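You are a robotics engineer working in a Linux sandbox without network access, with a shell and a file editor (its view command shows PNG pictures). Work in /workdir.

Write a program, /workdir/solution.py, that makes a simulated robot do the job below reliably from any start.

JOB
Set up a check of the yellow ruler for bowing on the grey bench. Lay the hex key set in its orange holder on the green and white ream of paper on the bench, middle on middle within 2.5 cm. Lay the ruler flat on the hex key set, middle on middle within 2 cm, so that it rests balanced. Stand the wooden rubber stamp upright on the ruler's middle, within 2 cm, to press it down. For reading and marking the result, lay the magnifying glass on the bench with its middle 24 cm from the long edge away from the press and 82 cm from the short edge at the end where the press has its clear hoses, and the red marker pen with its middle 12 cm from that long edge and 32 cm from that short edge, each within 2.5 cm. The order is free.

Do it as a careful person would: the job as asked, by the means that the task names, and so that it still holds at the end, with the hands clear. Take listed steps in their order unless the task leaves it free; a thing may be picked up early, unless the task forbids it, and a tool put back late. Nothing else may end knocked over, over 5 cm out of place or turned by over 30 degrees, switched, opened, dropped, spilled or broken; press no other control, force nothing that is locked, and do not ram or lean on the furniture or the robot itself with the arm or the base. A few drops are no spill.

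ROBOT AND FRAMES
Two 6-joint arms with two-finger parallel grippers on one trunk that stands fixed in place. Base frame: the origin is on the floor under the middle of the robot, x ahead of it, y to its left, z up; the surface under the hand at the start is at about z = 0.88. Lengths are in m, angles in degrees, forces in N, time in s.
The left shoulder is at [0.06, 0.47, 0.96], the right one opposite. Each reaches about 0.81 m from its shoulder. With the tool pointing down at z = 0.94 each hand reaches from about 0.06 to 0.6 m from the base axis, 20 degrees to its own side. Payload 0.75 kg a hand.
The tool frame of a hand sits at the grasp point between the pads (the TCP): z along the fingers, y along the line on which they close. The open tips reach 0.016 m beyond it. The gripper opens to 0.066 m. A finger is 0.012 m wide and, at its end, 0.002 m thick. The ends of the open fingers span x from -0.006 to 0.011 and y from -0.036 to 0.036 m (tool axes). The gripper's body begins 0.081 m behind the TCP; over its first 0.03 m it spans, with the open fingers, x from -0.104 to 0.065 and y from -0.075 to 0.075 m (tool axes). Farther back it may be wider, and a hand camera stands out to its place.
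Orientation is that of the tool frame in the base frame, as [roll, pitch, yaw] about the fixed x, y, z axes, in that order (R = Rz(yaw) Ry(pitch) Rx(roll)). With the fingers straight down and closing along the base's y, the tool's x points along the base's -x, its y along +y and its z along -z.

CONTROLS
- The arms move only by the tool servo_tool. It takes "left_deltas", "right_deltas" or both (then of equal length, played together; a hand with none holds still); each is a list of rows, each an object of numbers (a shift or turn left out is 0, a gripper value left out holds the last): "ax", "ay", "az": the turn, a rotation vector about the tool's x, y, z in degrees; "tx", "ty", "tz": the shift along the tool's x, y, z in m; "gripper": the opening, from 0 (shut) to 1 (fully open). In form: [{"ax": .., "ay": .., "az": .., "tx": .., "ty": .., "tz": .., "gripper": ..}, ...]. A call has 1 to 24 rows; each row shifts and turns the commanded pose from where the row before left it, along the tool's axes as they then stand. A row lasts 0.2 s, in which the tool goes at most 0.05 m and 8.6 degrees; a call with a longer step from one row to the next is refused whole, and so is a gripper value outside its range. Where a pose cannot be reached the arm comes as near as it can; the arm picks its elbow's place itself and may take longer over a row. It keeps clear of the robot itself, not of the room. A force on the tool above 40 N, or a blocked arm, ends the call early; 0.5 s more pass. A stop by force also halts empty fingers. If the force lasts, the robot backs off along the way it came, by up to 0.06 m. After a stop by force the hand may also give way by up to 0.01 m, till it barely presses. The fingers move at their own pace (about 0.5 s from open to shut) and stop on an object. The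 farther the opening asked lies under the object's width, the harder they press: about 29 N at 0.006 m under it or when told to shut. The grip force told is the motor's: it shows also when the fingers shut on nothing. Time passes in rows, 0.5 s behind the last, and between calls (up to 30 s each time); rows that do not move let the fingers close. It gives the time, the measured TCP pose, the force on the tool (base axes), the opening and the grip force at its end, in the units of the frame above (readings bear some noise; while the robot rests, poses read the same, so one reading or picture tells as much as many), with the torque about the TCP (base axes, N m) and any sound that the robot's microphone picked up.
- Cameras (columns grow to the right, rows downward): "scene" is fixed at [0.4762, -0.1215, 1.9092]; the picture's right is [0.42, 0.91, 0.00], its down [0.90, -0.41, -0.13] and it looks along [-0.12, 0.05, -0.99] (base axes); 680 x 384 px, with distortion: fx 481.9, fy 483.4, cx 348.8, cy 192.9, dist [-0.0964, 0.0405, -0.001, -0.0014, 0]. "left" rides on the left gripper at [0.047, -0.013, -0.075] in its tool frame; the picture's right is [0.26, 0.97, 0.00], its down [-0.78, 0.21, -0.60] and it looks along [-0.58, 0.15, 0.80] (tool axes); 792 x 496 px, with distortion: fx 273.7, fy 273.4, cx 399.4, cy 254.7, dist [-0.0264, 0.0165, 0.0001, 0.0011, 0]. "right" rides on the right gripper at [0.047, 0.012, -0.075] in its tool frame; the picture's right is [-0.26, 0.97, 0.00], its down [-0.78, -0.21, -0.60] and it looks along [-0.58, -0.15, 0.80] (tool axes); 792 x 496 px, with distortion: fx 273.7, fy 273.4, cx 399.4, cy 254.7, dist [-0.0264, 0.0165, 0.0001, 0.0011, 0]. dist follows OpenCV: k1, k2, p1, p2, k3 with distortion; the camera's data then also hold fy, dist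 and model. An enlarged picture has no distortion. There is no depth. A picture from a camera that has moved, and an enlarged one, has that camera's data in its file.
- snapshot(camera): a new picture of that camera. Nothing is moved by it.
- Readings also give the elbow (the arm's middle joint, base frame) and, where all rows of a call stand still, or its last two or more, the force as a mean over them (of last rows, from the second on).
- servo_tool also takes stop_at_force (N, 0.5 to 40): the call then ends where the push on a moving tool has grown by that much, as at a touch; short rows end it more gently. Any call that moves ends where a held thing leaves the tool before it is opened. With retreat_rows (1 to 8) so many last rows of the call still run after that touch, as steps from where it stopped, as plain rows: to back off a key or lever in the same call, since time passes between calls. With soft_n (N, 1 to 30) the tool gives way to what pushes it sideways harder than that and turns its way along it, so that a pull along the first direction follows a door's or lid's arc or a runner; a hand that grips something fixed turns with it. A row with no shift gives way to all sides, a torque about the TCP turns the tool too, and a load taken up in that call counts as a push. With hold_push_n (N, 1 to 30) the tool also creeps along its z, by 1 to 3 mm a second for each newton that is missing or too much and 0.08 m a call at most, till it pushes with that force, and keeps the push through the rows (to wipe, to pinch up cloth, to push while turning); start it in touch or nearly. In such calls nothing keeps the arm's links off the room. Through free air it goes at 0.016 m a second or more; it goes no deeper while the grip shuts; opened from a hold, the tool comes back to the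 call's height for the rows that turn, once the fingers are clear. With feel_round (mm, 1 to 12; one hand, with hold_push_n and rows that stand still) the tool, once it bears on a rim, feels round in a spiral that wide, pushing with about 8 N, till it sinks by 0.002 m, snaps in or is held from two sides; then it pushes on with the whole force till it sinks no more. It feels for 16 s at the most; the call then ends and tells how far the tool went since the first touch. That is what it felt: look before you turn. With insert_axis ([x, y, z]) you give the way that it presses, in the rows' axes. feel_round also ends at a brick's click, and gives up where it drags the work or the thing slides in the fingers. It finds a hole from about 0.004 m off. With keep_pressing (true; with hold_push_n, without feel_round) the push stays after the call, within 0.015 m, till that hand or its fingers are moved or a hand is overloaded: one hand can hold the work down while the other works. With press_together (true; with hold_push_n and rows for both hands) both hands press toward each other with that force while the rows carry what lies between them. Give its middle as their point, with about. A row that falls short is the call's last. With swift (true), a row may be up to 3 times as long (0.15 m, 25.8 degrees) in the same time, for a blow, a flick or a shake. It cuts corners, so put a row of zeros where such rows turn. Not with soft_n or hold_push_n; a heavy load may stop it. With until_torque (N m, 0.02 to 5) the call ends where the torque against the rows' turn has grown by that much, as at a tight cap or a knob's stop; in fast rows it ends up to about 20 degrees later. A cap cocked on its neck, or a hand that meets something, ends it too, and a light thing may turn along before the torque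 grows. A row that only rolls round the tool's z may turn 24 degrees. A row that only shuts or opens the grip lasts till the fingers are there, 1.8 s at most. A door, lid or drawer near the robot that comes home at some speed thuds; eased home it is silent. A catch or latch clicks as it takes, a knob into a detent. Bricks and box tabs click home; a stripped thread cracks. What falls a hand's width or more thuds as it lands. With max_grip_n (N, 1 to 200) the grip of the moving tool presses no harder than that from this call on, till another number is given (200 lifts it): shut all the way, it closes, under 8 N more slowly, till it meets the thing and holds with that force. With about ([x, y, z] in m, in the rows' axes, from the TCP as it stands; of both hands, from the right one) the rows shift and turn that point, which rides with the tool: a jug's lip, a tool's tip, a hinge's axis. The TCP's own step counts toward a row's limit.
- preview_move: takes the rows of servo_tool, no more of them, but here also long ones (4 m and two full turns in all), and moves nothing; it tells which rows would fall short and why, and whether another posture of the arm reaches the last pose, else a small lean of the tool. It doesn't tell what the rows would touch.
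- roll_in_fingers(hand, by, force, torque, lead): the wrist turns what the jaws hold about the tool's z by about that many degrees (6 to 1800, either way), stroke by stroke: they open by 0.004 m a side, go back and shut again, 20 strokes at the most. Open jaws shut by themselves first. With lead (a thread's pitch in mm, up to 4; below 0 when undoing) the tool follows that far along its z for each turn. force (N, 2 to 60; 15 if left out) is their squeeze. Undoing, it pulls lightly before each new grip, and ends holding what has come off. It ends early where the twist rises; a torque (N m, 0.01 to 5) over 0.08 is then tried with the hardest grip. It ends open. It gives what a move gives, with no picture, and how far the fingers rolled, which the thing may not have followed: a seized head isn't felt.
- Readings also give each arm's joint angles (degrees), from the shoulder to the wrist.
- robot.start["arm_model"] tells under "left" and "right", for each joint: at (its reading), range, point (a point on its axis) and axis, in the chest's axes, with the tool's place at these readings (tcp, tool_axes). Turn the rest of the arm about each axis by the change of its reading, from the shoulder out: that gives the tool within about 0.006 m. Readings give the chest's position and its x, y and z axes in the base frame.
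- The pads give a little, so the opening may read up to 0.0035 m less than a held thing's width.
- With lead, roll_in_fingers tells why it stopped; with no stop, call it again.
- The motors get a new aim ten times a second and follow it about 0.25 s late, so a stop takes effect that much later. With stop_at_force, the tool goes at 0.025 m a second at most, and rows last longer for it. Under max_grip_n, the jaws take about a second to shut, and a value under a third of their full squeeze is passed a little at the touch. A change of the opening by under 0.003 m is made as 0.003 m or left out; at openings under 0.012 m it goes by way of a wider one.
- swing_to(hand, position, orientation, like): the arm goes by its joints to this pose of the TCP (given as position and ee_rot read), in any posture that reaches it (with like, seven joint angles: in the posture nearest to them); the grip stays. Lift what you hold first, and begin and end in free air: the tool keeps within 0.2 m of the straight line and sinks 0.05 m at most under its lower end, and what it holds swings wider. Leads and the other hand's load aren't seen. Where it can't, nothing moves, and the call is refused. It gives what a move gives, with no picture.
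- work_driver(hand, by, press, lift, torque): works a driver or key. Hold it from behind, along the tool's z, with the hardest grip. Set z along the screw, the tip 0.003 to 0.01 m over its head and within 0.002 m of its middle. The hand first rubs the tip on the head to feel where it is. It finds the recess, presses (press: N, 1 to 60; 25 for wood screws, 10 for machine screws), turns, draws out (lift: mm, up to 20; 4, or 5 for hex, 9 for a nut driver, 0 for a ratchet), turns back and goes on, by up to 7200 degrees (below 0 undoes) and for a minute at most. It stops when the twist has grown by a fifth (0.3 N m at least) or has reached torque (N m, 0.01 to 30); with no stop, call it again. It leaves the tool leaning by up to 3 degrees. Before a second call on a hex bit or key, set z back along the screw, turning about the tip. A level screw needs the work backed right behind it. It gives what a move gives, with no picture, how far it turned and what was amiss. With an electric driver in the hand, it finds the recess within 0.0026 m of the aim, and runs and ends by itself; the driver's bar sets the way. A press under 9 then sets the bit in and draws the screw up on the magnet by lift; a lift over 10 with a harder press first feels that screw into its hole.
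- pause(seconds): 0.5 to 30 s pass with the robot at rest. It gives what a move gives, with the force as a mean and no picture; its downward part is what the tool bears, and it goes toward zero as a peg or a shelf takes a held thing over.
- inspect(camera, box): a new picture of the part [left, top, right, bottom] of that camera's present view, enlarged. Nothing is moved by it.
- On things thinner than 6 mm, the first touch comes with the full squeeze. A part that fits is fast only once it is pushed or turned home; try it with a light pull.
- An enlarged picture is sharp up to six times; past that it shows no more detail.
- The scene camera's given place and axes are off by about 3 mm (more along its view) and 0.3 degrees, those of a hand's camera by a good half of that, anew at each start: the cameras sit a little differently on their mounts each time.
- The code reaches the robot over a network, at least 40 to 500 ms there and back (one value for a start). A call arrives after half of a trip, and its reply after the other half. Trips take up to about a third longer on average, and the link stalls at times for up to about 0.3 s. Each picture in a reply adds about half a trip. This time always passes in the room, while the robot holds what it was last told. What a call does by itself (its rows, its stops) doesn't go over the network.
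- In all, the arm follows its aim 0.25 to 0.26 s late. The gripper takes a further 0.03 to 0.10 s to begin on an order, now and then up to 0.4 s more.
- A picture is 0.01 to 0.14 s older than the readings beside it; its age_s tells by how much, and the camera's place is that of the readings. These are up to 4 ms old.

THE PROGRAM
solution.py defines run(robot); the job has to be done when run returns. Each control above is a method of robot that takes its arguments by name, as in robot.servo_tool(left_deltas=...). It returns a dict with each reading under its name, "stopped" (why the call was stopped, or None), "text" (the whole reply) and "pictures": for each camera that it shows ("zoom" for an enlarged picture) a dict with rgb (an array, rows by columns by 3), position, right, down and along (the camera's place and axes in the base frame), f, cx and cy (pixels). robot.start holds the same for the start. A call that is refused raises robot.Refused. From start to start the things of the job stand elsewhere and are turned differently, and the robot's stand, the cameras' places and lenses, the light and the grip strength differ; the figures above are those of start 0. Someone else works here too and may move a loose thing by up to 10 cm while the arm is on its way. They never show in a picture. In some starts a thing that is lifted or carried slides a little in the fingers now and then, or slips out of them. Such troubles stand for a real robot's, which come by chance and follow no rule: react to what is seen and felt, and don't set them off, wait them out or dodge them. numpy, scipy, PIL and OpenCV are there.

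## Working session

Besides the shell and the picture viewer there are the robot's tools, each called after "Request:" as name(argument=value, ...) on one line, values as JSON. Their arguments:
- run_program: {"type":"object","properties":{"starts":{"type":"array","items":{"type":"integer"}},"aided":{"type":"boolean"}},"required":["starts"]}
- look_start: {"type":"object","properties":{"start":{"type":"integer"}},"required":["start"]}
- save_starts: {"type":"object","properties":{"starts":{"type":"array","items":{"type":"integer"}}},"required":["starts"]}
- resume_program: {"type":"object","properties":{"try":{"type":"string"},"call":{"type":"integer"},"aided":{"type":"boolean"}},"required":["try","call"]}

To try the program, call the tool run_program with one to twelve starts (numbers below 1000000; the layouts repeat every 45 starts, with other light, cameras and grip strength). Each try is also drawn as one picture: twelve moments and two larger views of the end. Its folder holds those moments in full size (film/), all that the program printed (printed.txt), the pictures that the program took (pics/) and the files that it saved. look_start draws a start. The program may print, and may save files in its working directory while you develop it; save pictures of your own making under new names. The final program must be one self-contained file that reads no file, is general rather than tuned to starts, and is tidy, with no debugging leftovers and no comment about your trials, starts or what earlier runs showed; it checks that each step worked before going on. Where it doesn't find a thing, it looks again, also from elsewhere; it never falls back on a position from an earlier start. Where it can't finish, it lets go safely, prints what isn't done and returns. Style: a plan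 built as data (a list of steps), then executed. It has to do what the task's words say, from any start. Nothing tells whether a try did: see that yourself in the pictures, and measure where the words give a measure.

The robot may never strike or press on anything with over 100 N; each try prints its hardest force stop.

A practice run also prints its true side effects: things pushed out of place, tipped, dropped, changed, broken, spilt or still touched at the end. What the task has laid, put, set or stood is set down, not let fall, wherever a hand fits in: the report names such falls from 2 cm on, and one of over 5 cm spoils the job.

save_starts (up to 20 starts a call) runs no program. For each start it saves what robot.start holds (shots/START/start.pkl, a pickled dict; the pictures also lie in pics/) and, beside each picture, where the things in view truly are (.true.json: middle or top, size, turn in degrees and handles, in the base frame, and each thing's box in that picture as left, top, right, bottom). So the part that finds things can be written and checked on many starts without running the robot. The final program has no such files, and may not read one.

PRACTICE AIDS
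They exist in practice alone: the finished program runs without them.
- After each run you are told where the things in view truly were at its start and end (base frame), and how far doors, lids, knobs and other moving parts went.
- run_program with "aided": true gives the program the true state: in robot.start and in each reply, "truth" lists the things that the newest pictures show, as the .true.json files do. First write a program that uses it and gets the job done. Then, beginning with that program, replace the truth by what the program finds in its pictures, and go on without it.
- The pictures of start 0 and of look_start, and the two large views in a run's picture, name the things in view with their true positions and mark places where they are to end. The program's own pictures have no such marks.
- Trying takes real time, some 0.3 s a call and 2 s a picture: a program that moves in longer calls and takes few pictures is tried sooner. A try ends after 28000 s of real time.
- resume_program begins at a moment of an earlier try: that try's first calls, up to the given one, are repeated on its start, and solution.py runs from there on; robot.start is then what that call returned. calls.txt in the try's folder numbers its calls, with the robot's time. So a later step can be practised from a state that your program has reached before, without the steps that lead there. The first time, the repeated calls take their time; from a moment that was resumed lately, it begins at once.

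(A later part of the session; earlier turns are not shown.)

```bash
cd /workdir && wc -l src/*.py && cat src/g_job.py
```

```text
    88 src/a_geometry.py
   210 src/b_things.py
   237 src/c_vision.py
   314 src/d_scene.py
   245 src/e_arm.py
   238 src/f_planner.py
   623 src/g_job.py
  1955 total

# ------------------------------------------------------------------------------------- the job

# A step lays a thing on another thing, or at distances from the bench's long and short edge.  It counts as
# done within the first distance (a good part of what is allowed), and may aim off by the second for room or reach.
Step = namedtuple("Step", "name onto within leeway")
PLAN = [
    Step(HEX, REAM, 0.019, 0.012),
    Step(MARKER, (0.12, 0.32), 0.021, 0.018),
    Step(RULER, HEX, 0.011, 0.0),
    Step(STAMP, RULER, 0.011, 0.0),
    Step(GLASS, (0.24, 0.82), 0.021, 0.018),
]
EASY, HARD, DETOUR = 5.0, 12.0, 4.0
MOST_TRIES, MOST_DEAD_ENDS, MOST_REAM_SHIFT = 32, 3, 0.03
OVER_LOOSE_THINGS = BENCH_Z + SHAPES[STAMP].size[2] - 0.005
YAWS = DEG * np.arange(0, 360, 10)
Load = namedtuple("Load", "arm name grasp")


def crossing_costs(ruler_yaws, hex_yaws):
    """The ruler lies safest across both rails of the key holder."""
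    angle = np.abs(wrapped(ruler_yaws - hex_yaws, np.pi))
    return np.where(angle > 28 * DEG, excess(65 * DEG - angle, 22 * DEG), np.inf)


class Job:
    def __init__(self, robot):
        self.scene = Scene(robot)
        self.arms = [Arm(robot, "left"), Arm(robot, "right")]
        self.load, self.alarms, self.failures, self.fallen = None, [], [], set()
        self.ream_shift, self.dead_ends, self.cleared, self.ruler_face_down = 0.0, 0, None, False

    # ---- seeing

    def lying_things(self):
        return [name for name in SHAPES if not (self.load and name == self.load.name)]

    def in_doubt(self):
        return [name for name in self.lying_things() if name not in self.scene.things or name in self.scene.unsure]

    def survey(self):
        """Brings the scene up to date, with the hand cameras too where the scene camera doesn't suffice.
        A washed-out picture serves only for first guesses and as a last resort."""
        scene = self.scene
        scene.look(self.blockers(self.load.arm) if self.load else [])
        overview = scene.view
        if not overview.is_washed_out():
            scene.update(self.lying_things())
            scene.measure_bench()
            scene.find_cards()
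        elif not scene.things:
            scene.update(self.lying_things())
            scene.unsure = set(scene.things)
        for arm in self.arms if not self.load else ():
            for lookout in arm.lookouts:
                if self.in_doubt() or scene.edges is None or (self.ruler_face_down and not arm.calibrated):
                    self.search_from(arm, lookout)
            self.park(arm)
        if overview.is_washed_out():
            scene.view, scene.camera = overview, "scene"
            scene.update(self.in_doubt())
        if scene.edges is None:
            raise Trouble("the bench's edges are not to be seen")
        if self.in_doubt():
            print("Not to be seen: " + ", ".join(self.in_doubt()) + ".")
        elif not scene.clutter and not self.load:
            scene.find_clutter(overview)

    def search_from(self, arm, lookout):
        scene = self.scene
        self.travel(arm, lookout)
        scene.take_view(self.look(arm), arm.hand)
        if arm.calibrated:
            scene.measure_bench()
        scene.update([name for name in self.in_doubt()
                      if name not in scene.things or scene.is_in_view(name, scene.things[name])])

    def look(self, arm):
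        """Matches the hand camera to the scene, where it shows enough of it, and learns the arm's errors
        from that.  Returns the view."""
        scene, view = self.scene, arm.picture()
        if self.load:
            view.blockers.append(self.held())
        view.balance(scene.on_bench, scene.others())
        if not scene.things:
            return view
        effects = arm.expect(arm.joints, view.eye)
        spread, start, blockers = effects @ arm.spread @ effects.T, view.pose, view.blockers
        doubt = np.sqrt(np.trace(spread[:3, :3])) / (view.eye[2] - BENCH_Z) + np.sqrt(np.trace(spread[3:, 3:]))
        information, share = fit_camera(view, [*scene.things.values(), *scene.cards], spread,
                                        int(np.clip(2 * doubt * view.focal[0], 20, 60)))
        if share > (0.4 if arm.calibrated else 0.65):
            arm.learn(effects, twist_between(start, view.pose), information)
        else:
            view.pose, view.blockers = start, blockers
        return view

    def calibrate(self, arm):
        for lookout in arm.lookouts:
            if not arm.calibrated:
                self.travel(arm, lookout)
                self.look(arm)
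        if not arm.calibrated:
            raise Trouble(f"the {arm.hand} camera doesn't show the things where they were")

    def look_at(self, arm, name):
        """Looks from the hand, and brings that thing's pose up to date.  Returns the view."""
        view, scene = self.look(arm), self.scene
        if name and agreement(view, scene.things[name], scene.others(name)) is not None:
            thing = Thing(SHAPES[name], scene.things[name].pose)
            spread = resting_spread(0.004, 0.05) if thing.is_level() else LOOSE_SPREAD
            if fit_thing(view, thing, scene.others(name), spread, 14) > 0.4:
                scene.things[name] = thing
            else:
                self.raise_alarm(name)
        return view

    def check_scene(self, arm):
        self.scene.look(self.blockers(arm))
        for name in self.scene.things:
            if self.scene.has_moved(name):
                self.raise_alarm(name)

    def raise_alarm(self, name):
        """The thing seems to have moved.  That is let pass only if it was found at this very place again."""
        pose = self.scene.things[name].pose
        if not any(key == name and apart(pose, earlier) < 0.006 for key, earlier in self.alarms):
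            self.alarms.append((name, pose))
            self.scene.unsure.add(name)
            raise Trouble(f"the {name} is not where it was")

    def blockers(self, arm):
        return [arm.bulk(), self.held()] if self.load else [arm.bulk()]

    def held(self):
        return Thing(SHAPES[self.load.name], self.load.arm.pose @ inverse(self.load.grasp))

    def look_at_load(self, view):
        """Finds how the thing sits in the fingers now."""
        arm, name, grasp = self.load
        thing = view.blockers.pop()
        axes = np.kron(np.eye(2), arm.pose[:3, :3])
        spread = axes @ np.diag([0.008, 0.002, 0.006, 0.01, 0.08, 0.02]) ** 2 @ axes.T
        best = 0.5
        for slide, swing in ((0, 0), (0.006, 0), (0.012, 0), (0, 15), (0, -15), (0, 30), (0, -30)):
            hand = shifted(arm.pose @ pose_of(0 * UP, turn_about(1, swing * DEG)), -slide * UP)
            slid = Thing(thing.shape, hand @ inverse(grasp))
            share = fit_thing(view, slid, [], spread, 30) if best < 0.9 else 0
            if share > best:
                best, self.load = share + 0.1, Load(arm, name, inverse(slid.pose) @ arm.pose)

    # ---- choosing

    def goal(self, step):
        """The place for the thing's middle, and the level of what it rests on there."""
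        if step.onto in SHAPES:
            base = self.scene.things[step.onto]
            return base.pose[:2, 3], base.top()
        return self.scene.bench_place(*step.onto), BENCH_Z

    def is_done(self, step):
        things = self.scene.things
        if step.name not in things or step.name in self.fallen or not self.is_ready(step):
            return False
        (place, level), thing = self.goal(step), things[step.name]
        return (np.linalg.norm(thing.pose[:2, 3] - place) < step.within and abs(thing.bottom() - level) < 0.0025
                and thing.pose[2, 2] > 0.99)

    def is_ready(self, step):
        if self.scene.edges is None or (step.onto in SHAPES and step.onto not in self.scene.things):
            return False
        return all(self.is_done(earlier) for earlier in PLAN if earlier.name == step.onto)

    def penalties(self, arm, name, grasps):
        """Grasps like one that has failed cost more."""
        return sum(2 * np.exp(-(((grasps - failed.grasp) * (2, 2, 2, 30)) ** 2).sum((1, 2)))
                   for failed in self.failures if failed.arm is arm and failed.name == name)

    def takings(self, name, obstacles):
        """Each arm with its grasps and what they cost.  Closing fingertips should not scrape over a light thing."""
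        if self.load and self.load.name == name:
            return [(self.load.arm, self.load.grasp[None], np.zeros(1))]
        start = self.scene.things[name].pose
        grasps, costs = grasps_of(name, start)
        tips = apply(shifted(start @ grasps, -0.007 * UP), finger_points(GRIPS[name].width + 0.01))
        costs += HARD * (room(tips, [thing for thing in obstacles if thing.shape is not SHAPES[REAM]]) < 0.002)
        return [(arm, grasps, costs + hold_costs(arm, name, grasps, start[None], obstacles)[:, 0]
                 + self.penalties(arm, name, grasps)) for arm in self.arms]

    def ends(self, step, obstacles):
        """Poses that would fulfil the step, with their costs.  A ruler that is face down has to change hands first."""
        if step.name == RULER and self.ruler_face_down:
            poses = handover_poses()
            return poses, np.min([takeovers(arm, poses)[1].min(0) for arm in self.arms], 0)
        (x, y), level = self.goal(step)
        square = heading(self.scene.things[REAM].pose)
        rings = [(0, 0)] + [(radius, square + angle) for radius in np.arange(0.006, step.leeway + 1e-6, 0.006)
                            for angle in np.arange(0, 2 * np.pi - 1e-6, np.pi / (4 if radius < 0.01 else 6))]
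        ring, yaw = grid(np.arange(len(rings)), square + YAWS).T
        radius, angle = np.array(rings)[ring.astype(int)].T
        poses = SHAPES[step.name].lying_at(x + radius * np.cos(angle), y + radius * np.sin(angle), yaw, level)
        costs = (radius / 0.008) ** 2 + lying_costs(step.name, poses, obstacles)
        if step.name == HEX:
            costs += (crossing_costs(YAWS, yaw[:, None]) + self.ruler_costs(x, y, level)).min(1)
        elif step.name == RULER:
            costs += crossing_costs(yaw, heading(self.scene.things[HEX].pose))
        elif step.name == STAMP:
            costs += 0.6 * np.sin(yaw - heading(self.scene.things[RULER].pose)) ** 2
        return poses, costs

    def ruler_costs(self, x, y, level):
        """How much harder than at the best it will be to lay the ruler on the hex key set there, for each yaw."""
        if RULER not in self.scene.things:
            return 0 * YAWS
        _, width, height = SHAPES[HEX].size
        stand = Shape((0, 0, 0), [turned(2, [(0, width / 2), (height, width / 2)], None)])
        obstacles = [self.scene.things[REAM], Thing(stand, pose_of((x, y, level)))]
        poses = SHAPES[RULER].lying_at(x + 0 * YAWS, y, YAWS, level + height)
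        grasps, costs = grasps_of(RULER)
        direct, relayed = (best_move(RULER, takings, poses, 0 * YAWS, obstacles)[1] for takings in (
            self.takings(RULER, obstacles), [(arm, grasps, costs + DETOUR) for arm in self.arms]))
        costs = np.minimum(np.minimum(direct, relayed), 50)
        return costs - costs.min()

    def spare_places(self, name, rest, obstacles):
        """Free poses in that rest on the bench and on the ream, with their costs."""
        x, y, yaw = grid(np.arange(0.28, 0.62, 0.04), np.arange(-0.5, 0.51, 0.05), YAWS[::2]).T
        ream, places = self.scene.things[REAM], np.c_[x, y, 0 * x]
        on_ream = (np.abs(apply(inverse(ream.pose), places)[:, :2]) < ream.shape.size[:2] / 2 - 0.045).all(1)
        on_ream &= name not in (MARKER, GLASS)
        poses = SHAPES[name].lying_at(x, y, yaw, np.where(on_ream, ream.top(), BENCH_Z), rest)
        poses = poses[self.scene.from_edges(apply(poses, SHAPES[name].corners)).min((1, 2)) > 0.01]
        costs = lying_costs(name, poses, obstacles)
        return poses[np.isfinite(costs)], costs[np.isfinite(costs)]

    def direct_move(self, step, obstacles):
        return best_move(step.name, self.takings(step.name, obstacles), *self.ends(step, obstacles), obstacles)[0]

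    def move_aside(self, name, obstacles, onward):
        """The best move to a spare place; onward gives the later cost of each.  A toppled thing may stay so."""
        shape, moves, takings = SHAPES[name], [], self.takings(name, obstacles)
        rest = shape.rest_near(self.held().pose if self.load else self.scene.things[name].pose)
        on_edge = is_sideways(takings[0][1]).any()
        for rest in [HOLDER_ON_EDGE] if on_edge else [rest] if rest is shape.rests[0] else [shape.rests[0], rest]:
            places, costs = self.spare_places(name, rest, obstacles)
            if not len(places):
                continue
            costs += DETOUR + onward(places @ pose_of(0 * UP, rest.T) if on_edge else places)
            for arm, grasps, taking in takings:
                stretch = excess(np.linalg.norm(places[:, :3, 3] - arm.shoulder, axis=1) - 0.52, 0.07)
                likely = np.argsort(costs + stretch)[:400]
                moves.append(best_move(name, [(arm, grasps, taking)], places[likely], costs[likely], obstacles)[0])
        return cheapest(moves)

    def relay_move(self, step, obstacles):
        """A move to where the other hand, or another grasp, can take the thing on."""
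        ends = self.ends(step, obstacles)
        return self.move_aside(step.name, obstacles,
                               lambda places: onward_costs(self.arms, step.name, places, obstacles, *ends))

    def clearing_move(self, name):
        """A move that only takes the thing, or the topmost one on it, away from the others."""
        scene = self.scene
        if name in scene.things:
            name = max([name, *scene.lying_on(name)], key=lambda key: scene.things[key].pose[2, 3])
        things = [thing for key, thing in scene.things.items() if key != REAM]
        goals = np.array([self.goal(step)[0] for step in PLAN if self.is_ready(step)])

        def crowding(places):
            gaps = np.linalg.norm(places[:, None, :2, 3] - goals, axis=-1).min(1)
            return excess(0.2 - gaps, 0.04) + sum(excess(0.15 - apart(places, thing.pose), 0.04) for thing in things)

        return self.move_aside(name, scene.others(name), crowding)

    def best_slide(self, name, presses, ends, end_costs, obstacles):
        poses, moves = np.array([self.scene.things[name].pose, *ends]), []
        for arm in self.arms:
            costs = hold_costs(arm, name, presses, poses, obstacles, shut=True)
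            penalties = np.reshape(self.penalties(arm, name, presses), (-1, 1))
            costs = (costs[:, :1] + costs[:, 1:]) / 2 + end_costs + penalties
            row, column = np.unravel_index(costs.argmin(), costs.shape)
            moves.append(Move(costs.min(), arm, name, presses[row], ends[column], slides=True))
< truncated lines 292-322 >
... = pose_of(0 * UP, inward) @ tips_at(spots, tool_turn(turn, lean))
        return self.best_slide(REAM, presses, [ream.pose @ pose_of(length * inward[:, 0])], 0, self.scene.others(REAM))

    def next_move(self):
        """The first open step that is easy, else the least hard way on.  What was just cleared away waits its turn."""
        scene = self.scene
        if REAM not in scene.things:
            raise Trouble(f"nothing can be done without the {REAM}")
        steps = [step for step in PLAN if self.is_ready(step) and not self.is_done(step)
                 and (step.name == self.load.name if self.load else step.name in scene.things)]
        steps = [step for step in steps if step.name != self.cleared] or steps
        free = [step for step in steps if self.load or not scene.lying_on(step.name)]
        best = cheapest([self.room_making_move(step) for step in steps if not self.load])
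        if best.cost < HARD:
            return best
        for step in free:
            best = cheapest([best, self.direct_move(step, scene.others(step.name))])
            if best.cost < EASY:
                return best
        best = cheapest([best] + [self.relay_move(step, scene.others(step.name)) for step in free])
        if best.cost > HARD and not self.load:
            best = cheapest([best] + [self.dragging_move(step, scene.others(step.name)) for step in free])
        if best is NO_MOVE:
            best = cheapest([self.clearing_move(name) for name in self.in_the_way(steps)])
            self.cleared = best.name
        if best is NO_MOVE:
            self.fallen.clear()
            raise Trouble("no way was found to go on")
        return best

    def in_the_way(self, steps):
        """Things without which there would be a way on with one of the steps."""
        scene = self.scene
        if self.load:
            return [self.load.name]

        def helps(name, step):
            obstacles = [thing for thing in scene.others(step.name) if thing is not scene.things[name]]
            return any(way(step, obstacles) is not NO_MOVE
                       for way in (self.direct_move, self.relay_move, self.dragging_move))

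        return [name for step in steps for name in scene.lying_on(step.name)] or [
            name for name in scene.things
            if name != REAM and any(name != step.name and helps(name, step) for step in steps)]

    # ---- moving

    def travel(self, arm, goal, floor=OVER_LOOSE_THINGS):
        points = finger_points(arm.width)
        if self.load and self.load.arm is arm:
            points = np.vstack([points, apply(inverse(self.load.grasp), SHAPES[self.load.name].skin)])
        arm.trim = np.zeros(6)
        arm.follow(route(arm, goal, points, self.scene.others(), floor), 0.02 if self.load else 0.035)

    def park(self, arm):
        if apart(arm.chain(arm.joints)[0], arm.rest_pose) > 0.05:
            try:
                self.travel(arm, arm.rest_pose)
            except Trouble:
                arm.line_to(arm.pose @ pose_of(-0.1 * UP))
            arm.swing_to(arm.rest_pose)

    def hover(self, arm, tool):
        """Lines the hand up over that pose, at its present height if the arm reaches so far."""
        rises = np.linspace(arm.pose[2, 3] - tool[2, 3], 0, 20)
        reached = in_range(arm.joints_for(shifted(tool, rises[:, None] * UP)))
        arm.settle_at(shifted(tool, rises[reached.argmax()] * UP))

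    def opening(self, name, tool):
        """Wide enough to be safe, with as much room outside the fingers as between them and the thing."""
        level = self.scene.things[name].bottom()
        gap = finger_room(tool[None], GRIPS[name].width, level, self.scene.others(name))[0] / 2
        return GRIPS[name].width + 2 * np.clip(gap, 0.0035, 0.011 if abs(tool[2, 1]) < 0.1 else 0.006)

    def is_holding(self, within=0.007):
        arm, name, grasp = self.load
        return abs(arm.width - (SHAPES[name].size[2] if is_sideways(grasp) else GRIPS[name].width) + 0.001) < within

    def check_load(self, within=0.007):
        if not self.is_holding(within):
            raise Trouble(f"the {self.load.name} is not in the {self.load.arm.hand} hand as it should be")

    def tool_for(self, move, rise=0.0):
        return shifted(self.scene.things[move.name].pose @ move.grasp, rise * UP)

    def approach(self, move, opening, rise):
        """Brings the hand to that height over its grasp, checking on the way that all is still where it was.
        From here on the move counts as failed till it has worked.  Returns the last view."""
        arm = move.arm
        self.calibrate(arm)
        arm.grip(opening)
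        for floor in (OVER_LOOSE_THINGS, BENCH_Z):
            self.travel(arm, self.tool_for(move, rise + 0.009), floor)
            self.check_scene(arm)
            self.look_at(arm, move.name)
        self.hover(arm, self.tool_for(move))
        self.failures.append(move)
        arm.sink_to(self.tool_for(move, rise))
        view = self.look_at(arm, move.name)
        self.hover(arm, self.tool_for(move))
        return view

    def feel_down(self, arm, tool, beyond):
        arm.sink_to(shifted(tool, 0.008 * UP))
        self.hover(arm, tool)
        return arm.lower_till_touch(tool, beyond)

    def check_faces(self, move):
        """Looks at the toppled key holder from its free side, to learn which way it has to be rolled."""
        holder, ream = self.scene.things[HEX], self.scene.things[REAM]
        side = holder.pose[:3, 2] * np.sign((holder.pose - ream.pose)[:3, 3] @ holder.pose[:3, 2])
        self.calibrate(move.arm)
        self.travel(move.arm, shifted(self.tool_for(move, 0.06), 0.07 * side))
        if faces_the_other_way(self.look_at(move.arm, HEX), self.scene.things[HEX]):
            self.scene.things[HEX] = Thing(holder.shape, twisted(holder.pose, np.r_[0, 0, 0, np.pi * UP]))
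            raise Trouble(f"the {HEX} lies the other way round")

    def take(self, move):
        """The fingertips go down till they touch if they are meant to come close to the support, or if the thing
        is thin; where nothing is under a thin thing, that takes them a little past it."""
        arm, name, grasp = move.arm, move.name, move.grasp
        if is_sideways(grasp):
            self.check_faces(move)
        view = self.approach(move, self.opening(name, self.tool_for(move)), overlap(name) + 0.006)
        tool, thing = self.tool_for(move), self.scene.things[name]
        if name == RULER and shows_its_back(view, thing, self.scene.others(name)) != self.ruler_face_down:
            self.ruler_face_down = not self.ruler_face_down
            raise Trouble(f"the {name} lies the other way up")
        tips = apply(tool, finger_points(arm.width))
        gap = (tips[:, 2] - ground(tips, self.scene.others(name))).min()
        if gap > 0.003 and overlap(name) > 0.005:
            arm.sink_to(shifted(tool, 0.001 * UP))
            arm.settle_at(tool, 0.002)
        else:
            self.feel_down(arm, tool, 0.009 if gap < 0.003 else 0.006)
            arm.ease_off(0.001 * (overlap(name) > 0.005))
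            if gap > 0.003:
                grasp = inverse(thing.pose) @ arm.pose
        arm.grip(0)
        self.load = Load(arm, name, grasp)
        self.check_load(0.0045)
        self.failures.pop()
        del self.scene.things[name]

    def slide(self, move):
        """Drags a light thing by its top, or pushes the ream by its side."""
        arm, name, scene = move.arm, move.name, self.scene
        shift = (move.end - scene.things[name].pose)[:3, 3]
        self.approach(move, 0, 0.025 if name == REAM else 0.012)
        start, lead = self.tool_for(move), (name == REAM) * 0.008 * shift / np.linalg.norm(shift)
        if name == REAM:
            arm.sink_to(start)
            self.ream_shift, scene.cards = self.ream_shift + np.linalg.norm(shift), []
        elif self.feel_down(arm, start, 0.012):
            start = shifted(arm.pose, -(0.01 if name == HEX else 0.004) * UP)
        else:
            raise Trouble(f"the {name} is not under the fingertips")
        scene.things[name] = Thing(SHAPES[name], move.end)
        scene.unsure.add(name)
        arm.push(start, shift + lead)
        arm.ease_off()
        arm.line_to(shifted(arm.pose, 0.02 * UP - lead))

    def lay(self, move):
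        """Sets the load down till it touches, and takes the pressure off so that the opening fingers drag nothing."""
        arm, name, things = move.arm, move.name, self.scene.things
        level = Thing(SHAPES[name], move.end).bottom()
        base = next((key for key, thing in things.items() if abs(thing.top() - level) < 0.001), None)
        relative = inverse(things[base].pose) @ move.end if base else None

        def tool(rise=0.0):
            """Where the hand is to be when the thing or the fingertips touch down, or so far above that."""
            pose = (things[base].pose @ relative if base else move.end) @ self.load.grasp
            return shifted(pose, (rise + max(0, level - apply(pose, finger_points(arm.width))[:, 2].min())) * UP)

        self.travel(arm, tool(0.02), BENCH_Z)
        self.check_scene(arm)
        for rise in (0.014, 0.008):
            self.check_load()
            self.look_at_load(self.look_at(arm, base))
            self.hover(arm, tool())
            arm.sink_to(tool(rise))
        self.hover(arm, tool())
        if not arm.lower_till_touch(tool(), 0.014):
            raise Trouble(f"the {name} doesn't touch down")
        arm.ease_off(0.0015 if name == RULER else 0.0005)
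        self.check_load()
        self.fallen.discard(name)
        self.let_go(level)

    def hand_over(self, move):
        """Turns the ruler over: one hand holds it up, and the other takes it from the far side."""
        giver, taker = sorted(self.arms, key=lambda arm: arm is not move.arm)
        self.travel(giver, move.end @ self.load.grasp)
        self.check_load()
        self.look_at_load(self.look(giver))
        grasps, costs = takeovers(taker, self.held().pose[None])
        gaps = np.abs(apply(grasps, TIP * UP[None]) - apply(self.load.grasp, TIP * UP[None]))[:, 0, 0]
        costs = np.where(gaps > 0.038, costs[:, 0], np.inf)
        if np.isinf(costs.min()):
            raise Trouble(f"the {taker.hand} hand can't reach the {RULER}")
        self.take_over(taker, grasps[costs.argmin()])
        self.ruler_face_down = False
        giver.grip(FULL_OPENING)
        giver.line_to(giver.pose @ pose_of(-0.05 * UP))

    def take_over(self, arm, grasp):
        """Closes on the ruler that the other hand holds up, provided that its scale is on this side."""
        ruler = Thing(SHAPES[RULER], self.held().pose @ TURNED_OVER)
        arm.grip(FULL_OPENING)
        self.travel(arm, ruler.pose @ shifted(grasp, 0.05 * UP))
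        for distance in (0.028, 0.012, 0.0):
            view = self.look(arm)
            view.blockers.pop()
            if fit_thing(view, ruler, [], np.diag([0.008] * 3 + [0.05] * 3) ** 2, 40) < POOR_MATCH:
                raise Trouble(f"the {arm.hand} camera doesn't show the {RULER}")
            if distance == 0 and shows_its_back(view, ruler, []):
                self.ruler_face_down = False
                raise Trouble(f"the {RULER} was face up after all")
            arm.settle_at(ruler.pose @ shifted(grasp, distance * UP), 0.002)
        given, self.load = self.load, Load(arm, RULER, grasp)
        try:
            arm.grip(0)
            self.check_load(0.0045)
        except Trouble:
            self.load = given
            arm.grip(FULL_OPENING)
            raise

    def let_go(self, level=None):
        """Opens the hand, notes the thing as lying below it (on that level, if known), and draws the fingers out
        along their pads."""
        (arm, name, _), held = self.load, self.held()
        level = level or self.scene.support_under(name, held.pose[:3, 3])[0]
        self.scene.things[name] = Thing(held.shape, held.shape.levelled(held.pose, level))
        self.scene.unsure.add(name)
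        self.load, arm.trim = None, np.zeros(6)
        arm.grip(min(self.opening(name, arm.pose), GRIPS[name].width + 0.012))
        out = UP - arm.pose[2, 1] * arm.pose[:3, 1]
        arm.line_to(shifted(arm.pose, (overlap(name) + 0.01) * out / np.linalg.norm(out)), 0.008)

    def recover(self):
        """After trouble, a hand that has lost its load opens, and one that has it leaves the scene camera's way.
        What has fallen has to be set down anew, wherever it has landed."""
        if not self.load:
            return
        arm, name, _ = self.load
        if name in self.scene.things:
            self.let_go()
        elif not self.is_holding():
            self.fallen.add(name)
            self.let_go()
        else:
            aside = (arm.pose[:3, 3] + (0.4, arm.shoulder[1], arm.pose[2, 3])) / 2
            self.travel(arm, pose_of(aside, arm.pose[:3, :3]), BENCH_Z)

    def make_move(self):
        """Looks at the bench and makes the next move.  Returns whether all was found done instead."""
        self.recover()
        for arm in self.arms:
            if not (self.load and self.load.arm is arm):
                self.park(arm)
        self.dead_ends += 1
        self.survey()
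        if all(self.is_done(step) for step in PLAN):
            return True
        move, self.dead_ends = self.next_move(), 0
        print(f"The {move.arm.hand} hand {'slides' if move.slides else 'carries'} the {move.name}.")
        if move.slides:
            self.slide(move)
        else:
            if not self.load:
                self.take(move)
            (self.hand_over if is_handover(move.end) else self.lay)(move)
            self.cleared = self.cleared if self.cleared == move.name else None
        return False

    def put_away(self):
        move = self.clearing_move(self.load.name)
        if move is not NO_MOVE:
            self.lay(move)

    def put_down_here(self):
        arm = self.load.arm
        arm.lower_till_touch(shifted(arm.pose, (BENCH_Z - self.held().bottom()) * UP), 0.01)
        self.let_go()

    def attempt(self, action, *arguments):
        try:
            return action(*arguments)
        except (Trouble, self.scene.robot.Refused, ValueError, QhullError) as trouble:
            print(f"Trouble: {trouble}.")

    def run(self):
        for arm in self.arms:
            self.attempt(arm.swing_to, arm.rest_pose)
        if any(self.attempt(self.make_move) for _ in range(MOST_TRIES) if self.dead_ends < MOST_DEAD_ENDS):
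            print("All is done.")
            return
        for action in (self.recover, self.put_away, self.put_down_here):
            if self.load:
                self.attempt(action)
        for arm in self.arms:
            self.attempt(self.park, arm)
        self.attempt(self.survey)
        print("Not done: " + (", ".join(step.name for step in PLAN if not self.is_done(step)) or "nothing") + ".")


def run(robot):
    Job(robot).run()
```

```bash
cd /workdir && cat src/f_planner.py
```

```text
# ------------------------------------------------------------------------------------- planning

# How each thing is taken across its long side: its width there, the height of the pinch above its middle, how
# far the tips reach below the pinch, places along it, how far from the best one (the first) is still good, and
# by how many degrees the hand may be rolled about it to keep off a neighbour.
Grip = namedtuple("Grip", "width height depths places leeway rolls")
GRIPS = {
    HEX: Grip(0.036, 0.005, (0.009, 0.002), (0, -0.015, 0.015, -0.03, 0.03, -0.042, 0.042), 0.025, (0, -11, 11)),
    RULER: Grip(0.034, 0.0, (0.0015,), (0, *(0.015 * k for k in range(-9, 10) if k)), 0.035, (0,)),
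    STAMP: Grip(0.031, 0.024, (0.011,), (0,), 1.0, (0,)),
    GLASS: Grip(0.018, 0.0, (0.009,), (0.008, 0.02, 0.03), 0.02, (0,)),
    MARKER: Grip(0.018, 0.0, (0.009,), (0, -0.03, 0.02, 0.035, -0.045, 0.05, -0.058, 0.06), 0.045, (0, -20, 20)),
}
HAND_POINTS = np.vstack([
    grid((-0.025, 0.025), np.linspace(-0.075, 0.075, 7), [-0.081]),
    grid((0.033, 0.062), (-0.028, 0, 0.028), (-0.06, -0.085)), grid([0.065], (-0.028, 0.028), [-0.11]),
    grid((-0.065, -0.104), (-0.03, 0, 0.03), [-0.081]), grid((-0.05, 0.05), (-0.04, 0.04), (-0.15, -0.2))])
# A move brings a thing to its end pose, with the tool at the grasp (a pose in the thing's frame).  It carries
# the thing, or slides it with the shut fingertips.
Move = namedtuple("Move", "cost arm name grasp end slides", defaults=[False])
NO_MOVE = Move(np.inf, None, None, None, None)
HANDOVER_HEIGHT = 1.15
TURNED_OVER = pose_of(0 * UP, turn_about(0, np.pi))


def finger_points(opening):
    profile = np.array(FINGER_BULK)
    back = np.array([0, 0.008, 0.016, 0.025, 0.035, 0.045, 0.055, 0.07])
    outer, low, high = (np.interp(back, profile[:, 0], profile[:, k]) for k in (2, 3, 4))
    return np.vstack([np.c_[x, side * (opening / 2 + outer), TIP - back] for x in (low, high) for side in (-1, 1)])


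def overlap(name):
    """How far the tips reach below the thing's top."""
    return SHAPES[name].size[2] / 2 - GRIPS[name].height + GRIPS[name].depths[0]


def excess(value, scale):
    return (np.maximum(value, 0) / scale) ** 2


def room(points, things):
    """For each row of points, how far they stay from the things."""
    least = np.full(points.shape[:-2], 0.04)
    for thing in things:
        least = np.minimum(least, thing.distance(points).min(-1))
    return least


def room_beside(points, levels, things):
    """The same, for just those things that rise above each row's level."""
    least = np.full(len(points), 0.04)
    for thing in things:
        beside = thing.top() > levels + 0.002
        least[beside] = np.minimum(least[beside], room(points[beside], [thing]))
    return least


def cheapest(moves):
    """NO_MOVE if none is possible."""
    return min([NO_MOVE, *moves], key=lambda move: move.cost)


def grasps_of(name, pose=np.eye(4)):
    """Poses of the tool in the thing's frame that come from above when it lies like that, and a cost for each.
    The stamp is taken by its knob, which is the same from all sides, and a toppled key holder by its upper rail."""
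    grip, thing = GRIPS[name], Thing(SHAPES[name], pose)
    turns, most_lean = (np.arange(0, 360, 15), 105) if name == STAMP else ((0, 180), 45)
    leans = np.arange(-most_lean, most_lean + 1, 7.5)
    place, depth, turn, lean, roll = grid(grip.places, grip.depths, turns, leans, grip.rolls).T
    turn, lean, roll = turn * DEG, lean * DEG, roll * DEG
    costs = ((place - grip.places[0]) / grip.leeway) ** 2 + 1.0 * (depth < grip.depths[0])
    depth = np.minimum(depth, thing.shape.size[2] / 2 + grip.height - (grip.width / 2 + 0.005) * np.abs(np.sin(roll)))
    slant = lean * (name != STAMP)
    corner = np.maximum(0.006 - depth / 2, 0) * np.clip(slant / (15 * DEG), -1, 1)
    back = (depth - (0.006 - np.abs(corner)) * np.abs(np.sin(slant))) / np.cos(slant)
    pinch = np.c_[0.002 + corner, 0 * back, TIP - back]
    grasps = (pose_of(np.c_[place, 0 * place, 0 * place + grip.height], turn_about(0, roll) @ tool_turn(turn, lean))
              @ pose_of(-pinch))
    if thing.is_holder_on_its_side():
        grasps = pose_of((0, 0.007, 0), thing.shape.rests[1].T) @ grasps
    tools = pose @ grasps
    usable = ((room(apply(tools, HAND_POINTS), [thing]) > 0.004) & (tools[:, 2, 2] < -np.cos(66 * DEG))
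              & (np.abs(tools[:, 2, 1]) < 0.5)
              & (apply(tools, finger_points(grip.width + 0.006))[..., 2].min(1) > thing.bottom() - 0.0015))
    return grasps[usable], costs[usable]


def handover_poses():
    """Poses of the ruler on end in the air, with one face toward each arm."""
    x, yaw, tilt = grid((0.3, 0.38), (-115, -90, -65, 65, 90, 115), (-30, 0, 30, 150, 180, 210)).T
    return pose_of(np.c_[x, 0 * x, 0 * x + HANDOVER_HEIGHT],
                   turn_about(2, yaw * DEG) @ turn_about(0, tilt * DEG) @ turn_about(1, np.pi / 2))


def takeovers(arm, poses):
    """Grasps on the far face of the ruler, and their costs (rows) with it held up at each pose (columns)."""
    grasps, costs = grasps_of(RULER)
    grasps = shifted(grasps, -0.003 * UP)
    return grasps, costs[:, None] + hold_costs(arm, RULER, grasps, poses @ TURNED_OVER, [])


def is_handover(poses):
    return poses[..., 2, 3] >= HANDOVER_HEIGHT


def is_sideways(grasps):
    """Whether the fingers close on the thing's top and bottom."""
    return np.abs(grasps[..., 2, 1]) > 0.7


def presses_on(thing, name):
    """Poses of the shut tool in the thing's frame, with the tips' lowest edge on its top."""
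    spot = apply(thing.pose, np.array([(0, 0, -0.029) if name == STAMP else (GRIPS[name].places[0], 0, 0)]))
    yaw, lean = DEG * grid(np.arange(0, 360, 20), (-25, 10, 20, 35)).T
    tools = tips_at((*spot[0, :2], thing.surface(spot)[0]), tool_turn(yaw, lean), 0.002 + 0.006 * np.sign(lean))
    return inverse(thing.pose) @ tools


def tips_at(point, turn, across=0.002):
    """The tool's poses with that place across the tips' ends (along the tool's x) at the point."""
    return pose_of(point, turn) @ pose_of(-np.stack(np.broadcast_arrays(across, 0, TIP), -1))


def finger_room(tools, opening, levels, obstacles):
    """Room beside the fingers, which work on a thing whose underside is at those levels."""
    points = apply(tools, finger_points(opening))
    return room_beside(points, np.maximum(levels, points[..., 2].min(-1) - 0.004), obstacles)


def borne(tools, levels, obstacles):
    """Whether the support at those levels reaches under the fingertips, so that touching it can be felt."""
    tips = apply(tools, TIP * UP[None])
    tips[:, 0, 2] = levels - 0.002
    return (levels < BENCH_Z + 0.003) | (room(tips, obstacles) < 0.014)


def hand_room(arm, tools, joints, obstacles):
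    """Room round the hand's body and the forearm."""
    elbow, wrist = np.moveaxis(arm.chain(joints)[2][..., 2:4, :], -2, 0)
    forearm = np.moveaxis(np.linspace(elbow, wrist, 7), 0, -2) - 0.04 * UP
    points = np.concatenate([apply(tools, HAND_POINTS), forearm], -2)
    return np.minimum(room(points, obstacles), points[..., 2].min(-1) - BENCH_Z)


def hold_costs(arm, name, grasps, poses, obstacles, laying=False, shut=False):
    """How awkward each grasp (rows) is with the thing at each pose (columns); infinite where it won't do.
    A large table is worked out in parts, which spares memory."""
    if len(grasps) > 1 and len(grasps) * len(poses) > 2000:
        return np.vstack([hold_costs(arm, name, part, poses, obstacles, laying, shut)
                          for part in np.array_split(grasps, 2)])
    tools = poses[None] @ grasps[:, None]
    costs = np.full(tools.shape[:2], np.inf)
    wrists = tools[..., :3, 3] - HAND * tools[..., :3, 2]
    near = (np.linalg.norm(wrists - arm.shoulder, axis=-1) < UPPER_ARM + FOREARM + 0.02) & (tools[..., 2, 2] < -0.4)
    near[near] = (np.abs(arm.solve(tools[near]) - JOINT_RANGE.mean(0)) < np.ptp(JOINT_RANGE, axis=0) / 2 + 0.3).all(-1)
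    if not near.any():
        return costs
    rises = (0, 0.015 + (0 if shut else overlap(name)))
    joints, above = (arm.joints_for(shifted(tools[near], rise * UP), 1) for rise in rises)
    reached = in_range(joints) & in_range(above)
    near[near], joints, above = reached, joints[reached], above[reached]
    tools, levels = tools[near], np.broadcast_to(apply(poses, SHAPES[name].corners)[..., 2].min(-1), near.shape)[near]
    beside = finger_room(tools, 0 if shut else GRIPS[name].width, levels, obstacles)
    body = hand_room(arm, tools, joints, obstacles)
    lean = np.arctan2(-tools[:, 2, 0], -tools[:, 2, 2])
    cost = (excess(56 * DEG - above[:, 2], 12 * DEG) + excess(30 * DEG - joints[:, 4], 15 * DEG)
            + 0.5 * (joints[:, 3] / (70 * DEG)) ** 2 + 0.5 * (joints[:, 5] / (120 * DEG)) ** 2
            + 0.3 * (lean / (45 * DEG)) ** 2 + excess(-lean, 55 * DEG) + 1.5 * (np.abs(tools[:, 2, 1]) > 0.1)
            + excess(0.02 - beside, 0.007) + excess(0.025 - body, 0.012))
    laying = laying and not is_handover(poses).any()
    usable = (beside > 0.004) & (body > 0.005) & (borne(tools, levels, obstacles) | (not laying))
    costs[near] = np.where(usable, cost, np.inf)
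    return costs


def lying_costs(name, poses, obstacles):
    """How tight it is for the thing at each pose."""
    points = apply(poses, SHAPES[name].skin)
    least = room_beside(points, points[..., 2].min(-1), obstacles)
    return np.where(least > 0.003, excess(0.016 - least, 0.007), np.inf)


def best_move(name, takings, ends, end_costs, obstacles):
    """The best move to any of the ends, and the least cost for each.  takings lists arms with their grasps
    and what each costs to take."""
    moves, least, usable = [], np.full(len(ends), np.inf), np.isfinite(end_costs)
    for arm, grasps, taking in takings:
        rows = np.argsort(taking)[:min(150 + 15000 // len(ends), np.isfinite(taking).sum())]
        if len(rows) and usable.any():
            costs = (taking[rows, None] + end_costs[usable]
                     + hold_costs(arm, name, grasps[rows], ends[usable], obstacles, laying=True))
            row, column = np.unravel_index(costs.argmin(), costs.shape)
            moves.append(Move(costs.min(), arm, name, grasps[rows[row]], ends[usable][column]))
            least[usable] = np.minimum(least[usable], costs.min(0))
    return cheapest(moves), least


def onward_costs(arms, name, poses, obstacles, ends=None, end_costs=None):
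    """For each pose (all in one rest), the cost of taking the thing and, if ends are given, of laying it at one."""
    grasps, grasp_costs = grasps_of(name, poses[0])
    best = np.full(len(poses), np.inf)
    for arm in arms:
        costs, rows = grasp_costs, np.arange(len(grasps))
        if ends is not None:
            usable = np.isfinite(end_costs)
            laying = hold_costs(arm, name, grasps, ends[usable], obstacles, laying=True) + end_costs[usable]
            costs = grasp_costs + laying.min(1, initial=np.inf)
            rows = np.argsort(costs)[:min(24, np.isfinite(costs).sum())]
        taking = costs[rows, None] + hold_costs(arm, name, grasps[rows], poses, obstacles)
        best = np.minimum(best, taking.min(0, initial=np.inf))
    return best


def route(arm, goal, load, obstacles, floor):
    """Joints along a low way to the goal, or to above it where it is tight there.  The hand and its load
    (points in the tool frame) pass over the floor and over everything by a margin."""
    start, end = arm.joints, arm.joints_for(goal)
    count = int(max(apart(arm.pose, goal) / 0.015, np.abs(end - start).max() / (4 * DEG))) + 3
    points = np.vstack([load, HAND_POINTS])
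    poses = arm.true_pose(np.linspace(start, end, count))
    poses[:, 2, 3] = np.linspace(arm.pose[2, 3], goal[2, 3], count)
    for _ in range(120):
        spots = apply(poses, points)
        tight = np.minimum(room(spots, obstacles), spots[..., 2].min(-1) - floor) < 0.021
        far = arm.joints_for(poses, 1)[:, 2] < JOINT_RANGE[0, 2] - 2 * DEG
        if not (tight | far).any():
            break
        tight, far = (np.convolve(flags, np.ones(5))[2:-2] > 0 for flags in (tight, far))
        poses[tight, 2, 3] += 0.004
        poses[far, :2, 3] += 0.005 * (arm.shoulder - poses[far, :3, 3] + HAND * poses[far, :3, 2])[:, :2]
    rise = twist_between(arm.pose, poses[0])
    rising = twisted(arm.pose, np.linspace(0, rise, int(rise[2] / 0.01) + 2))[1:-1]
    path = arm.joints_for(np.array([*rising, *poses]))
    if tight.any() or np.abs(np.diff(path, axis=0)).max() > 45 * DEG:
        raise Trouble(f"there is no free way for the {arm.hand} hand")
    return path
```

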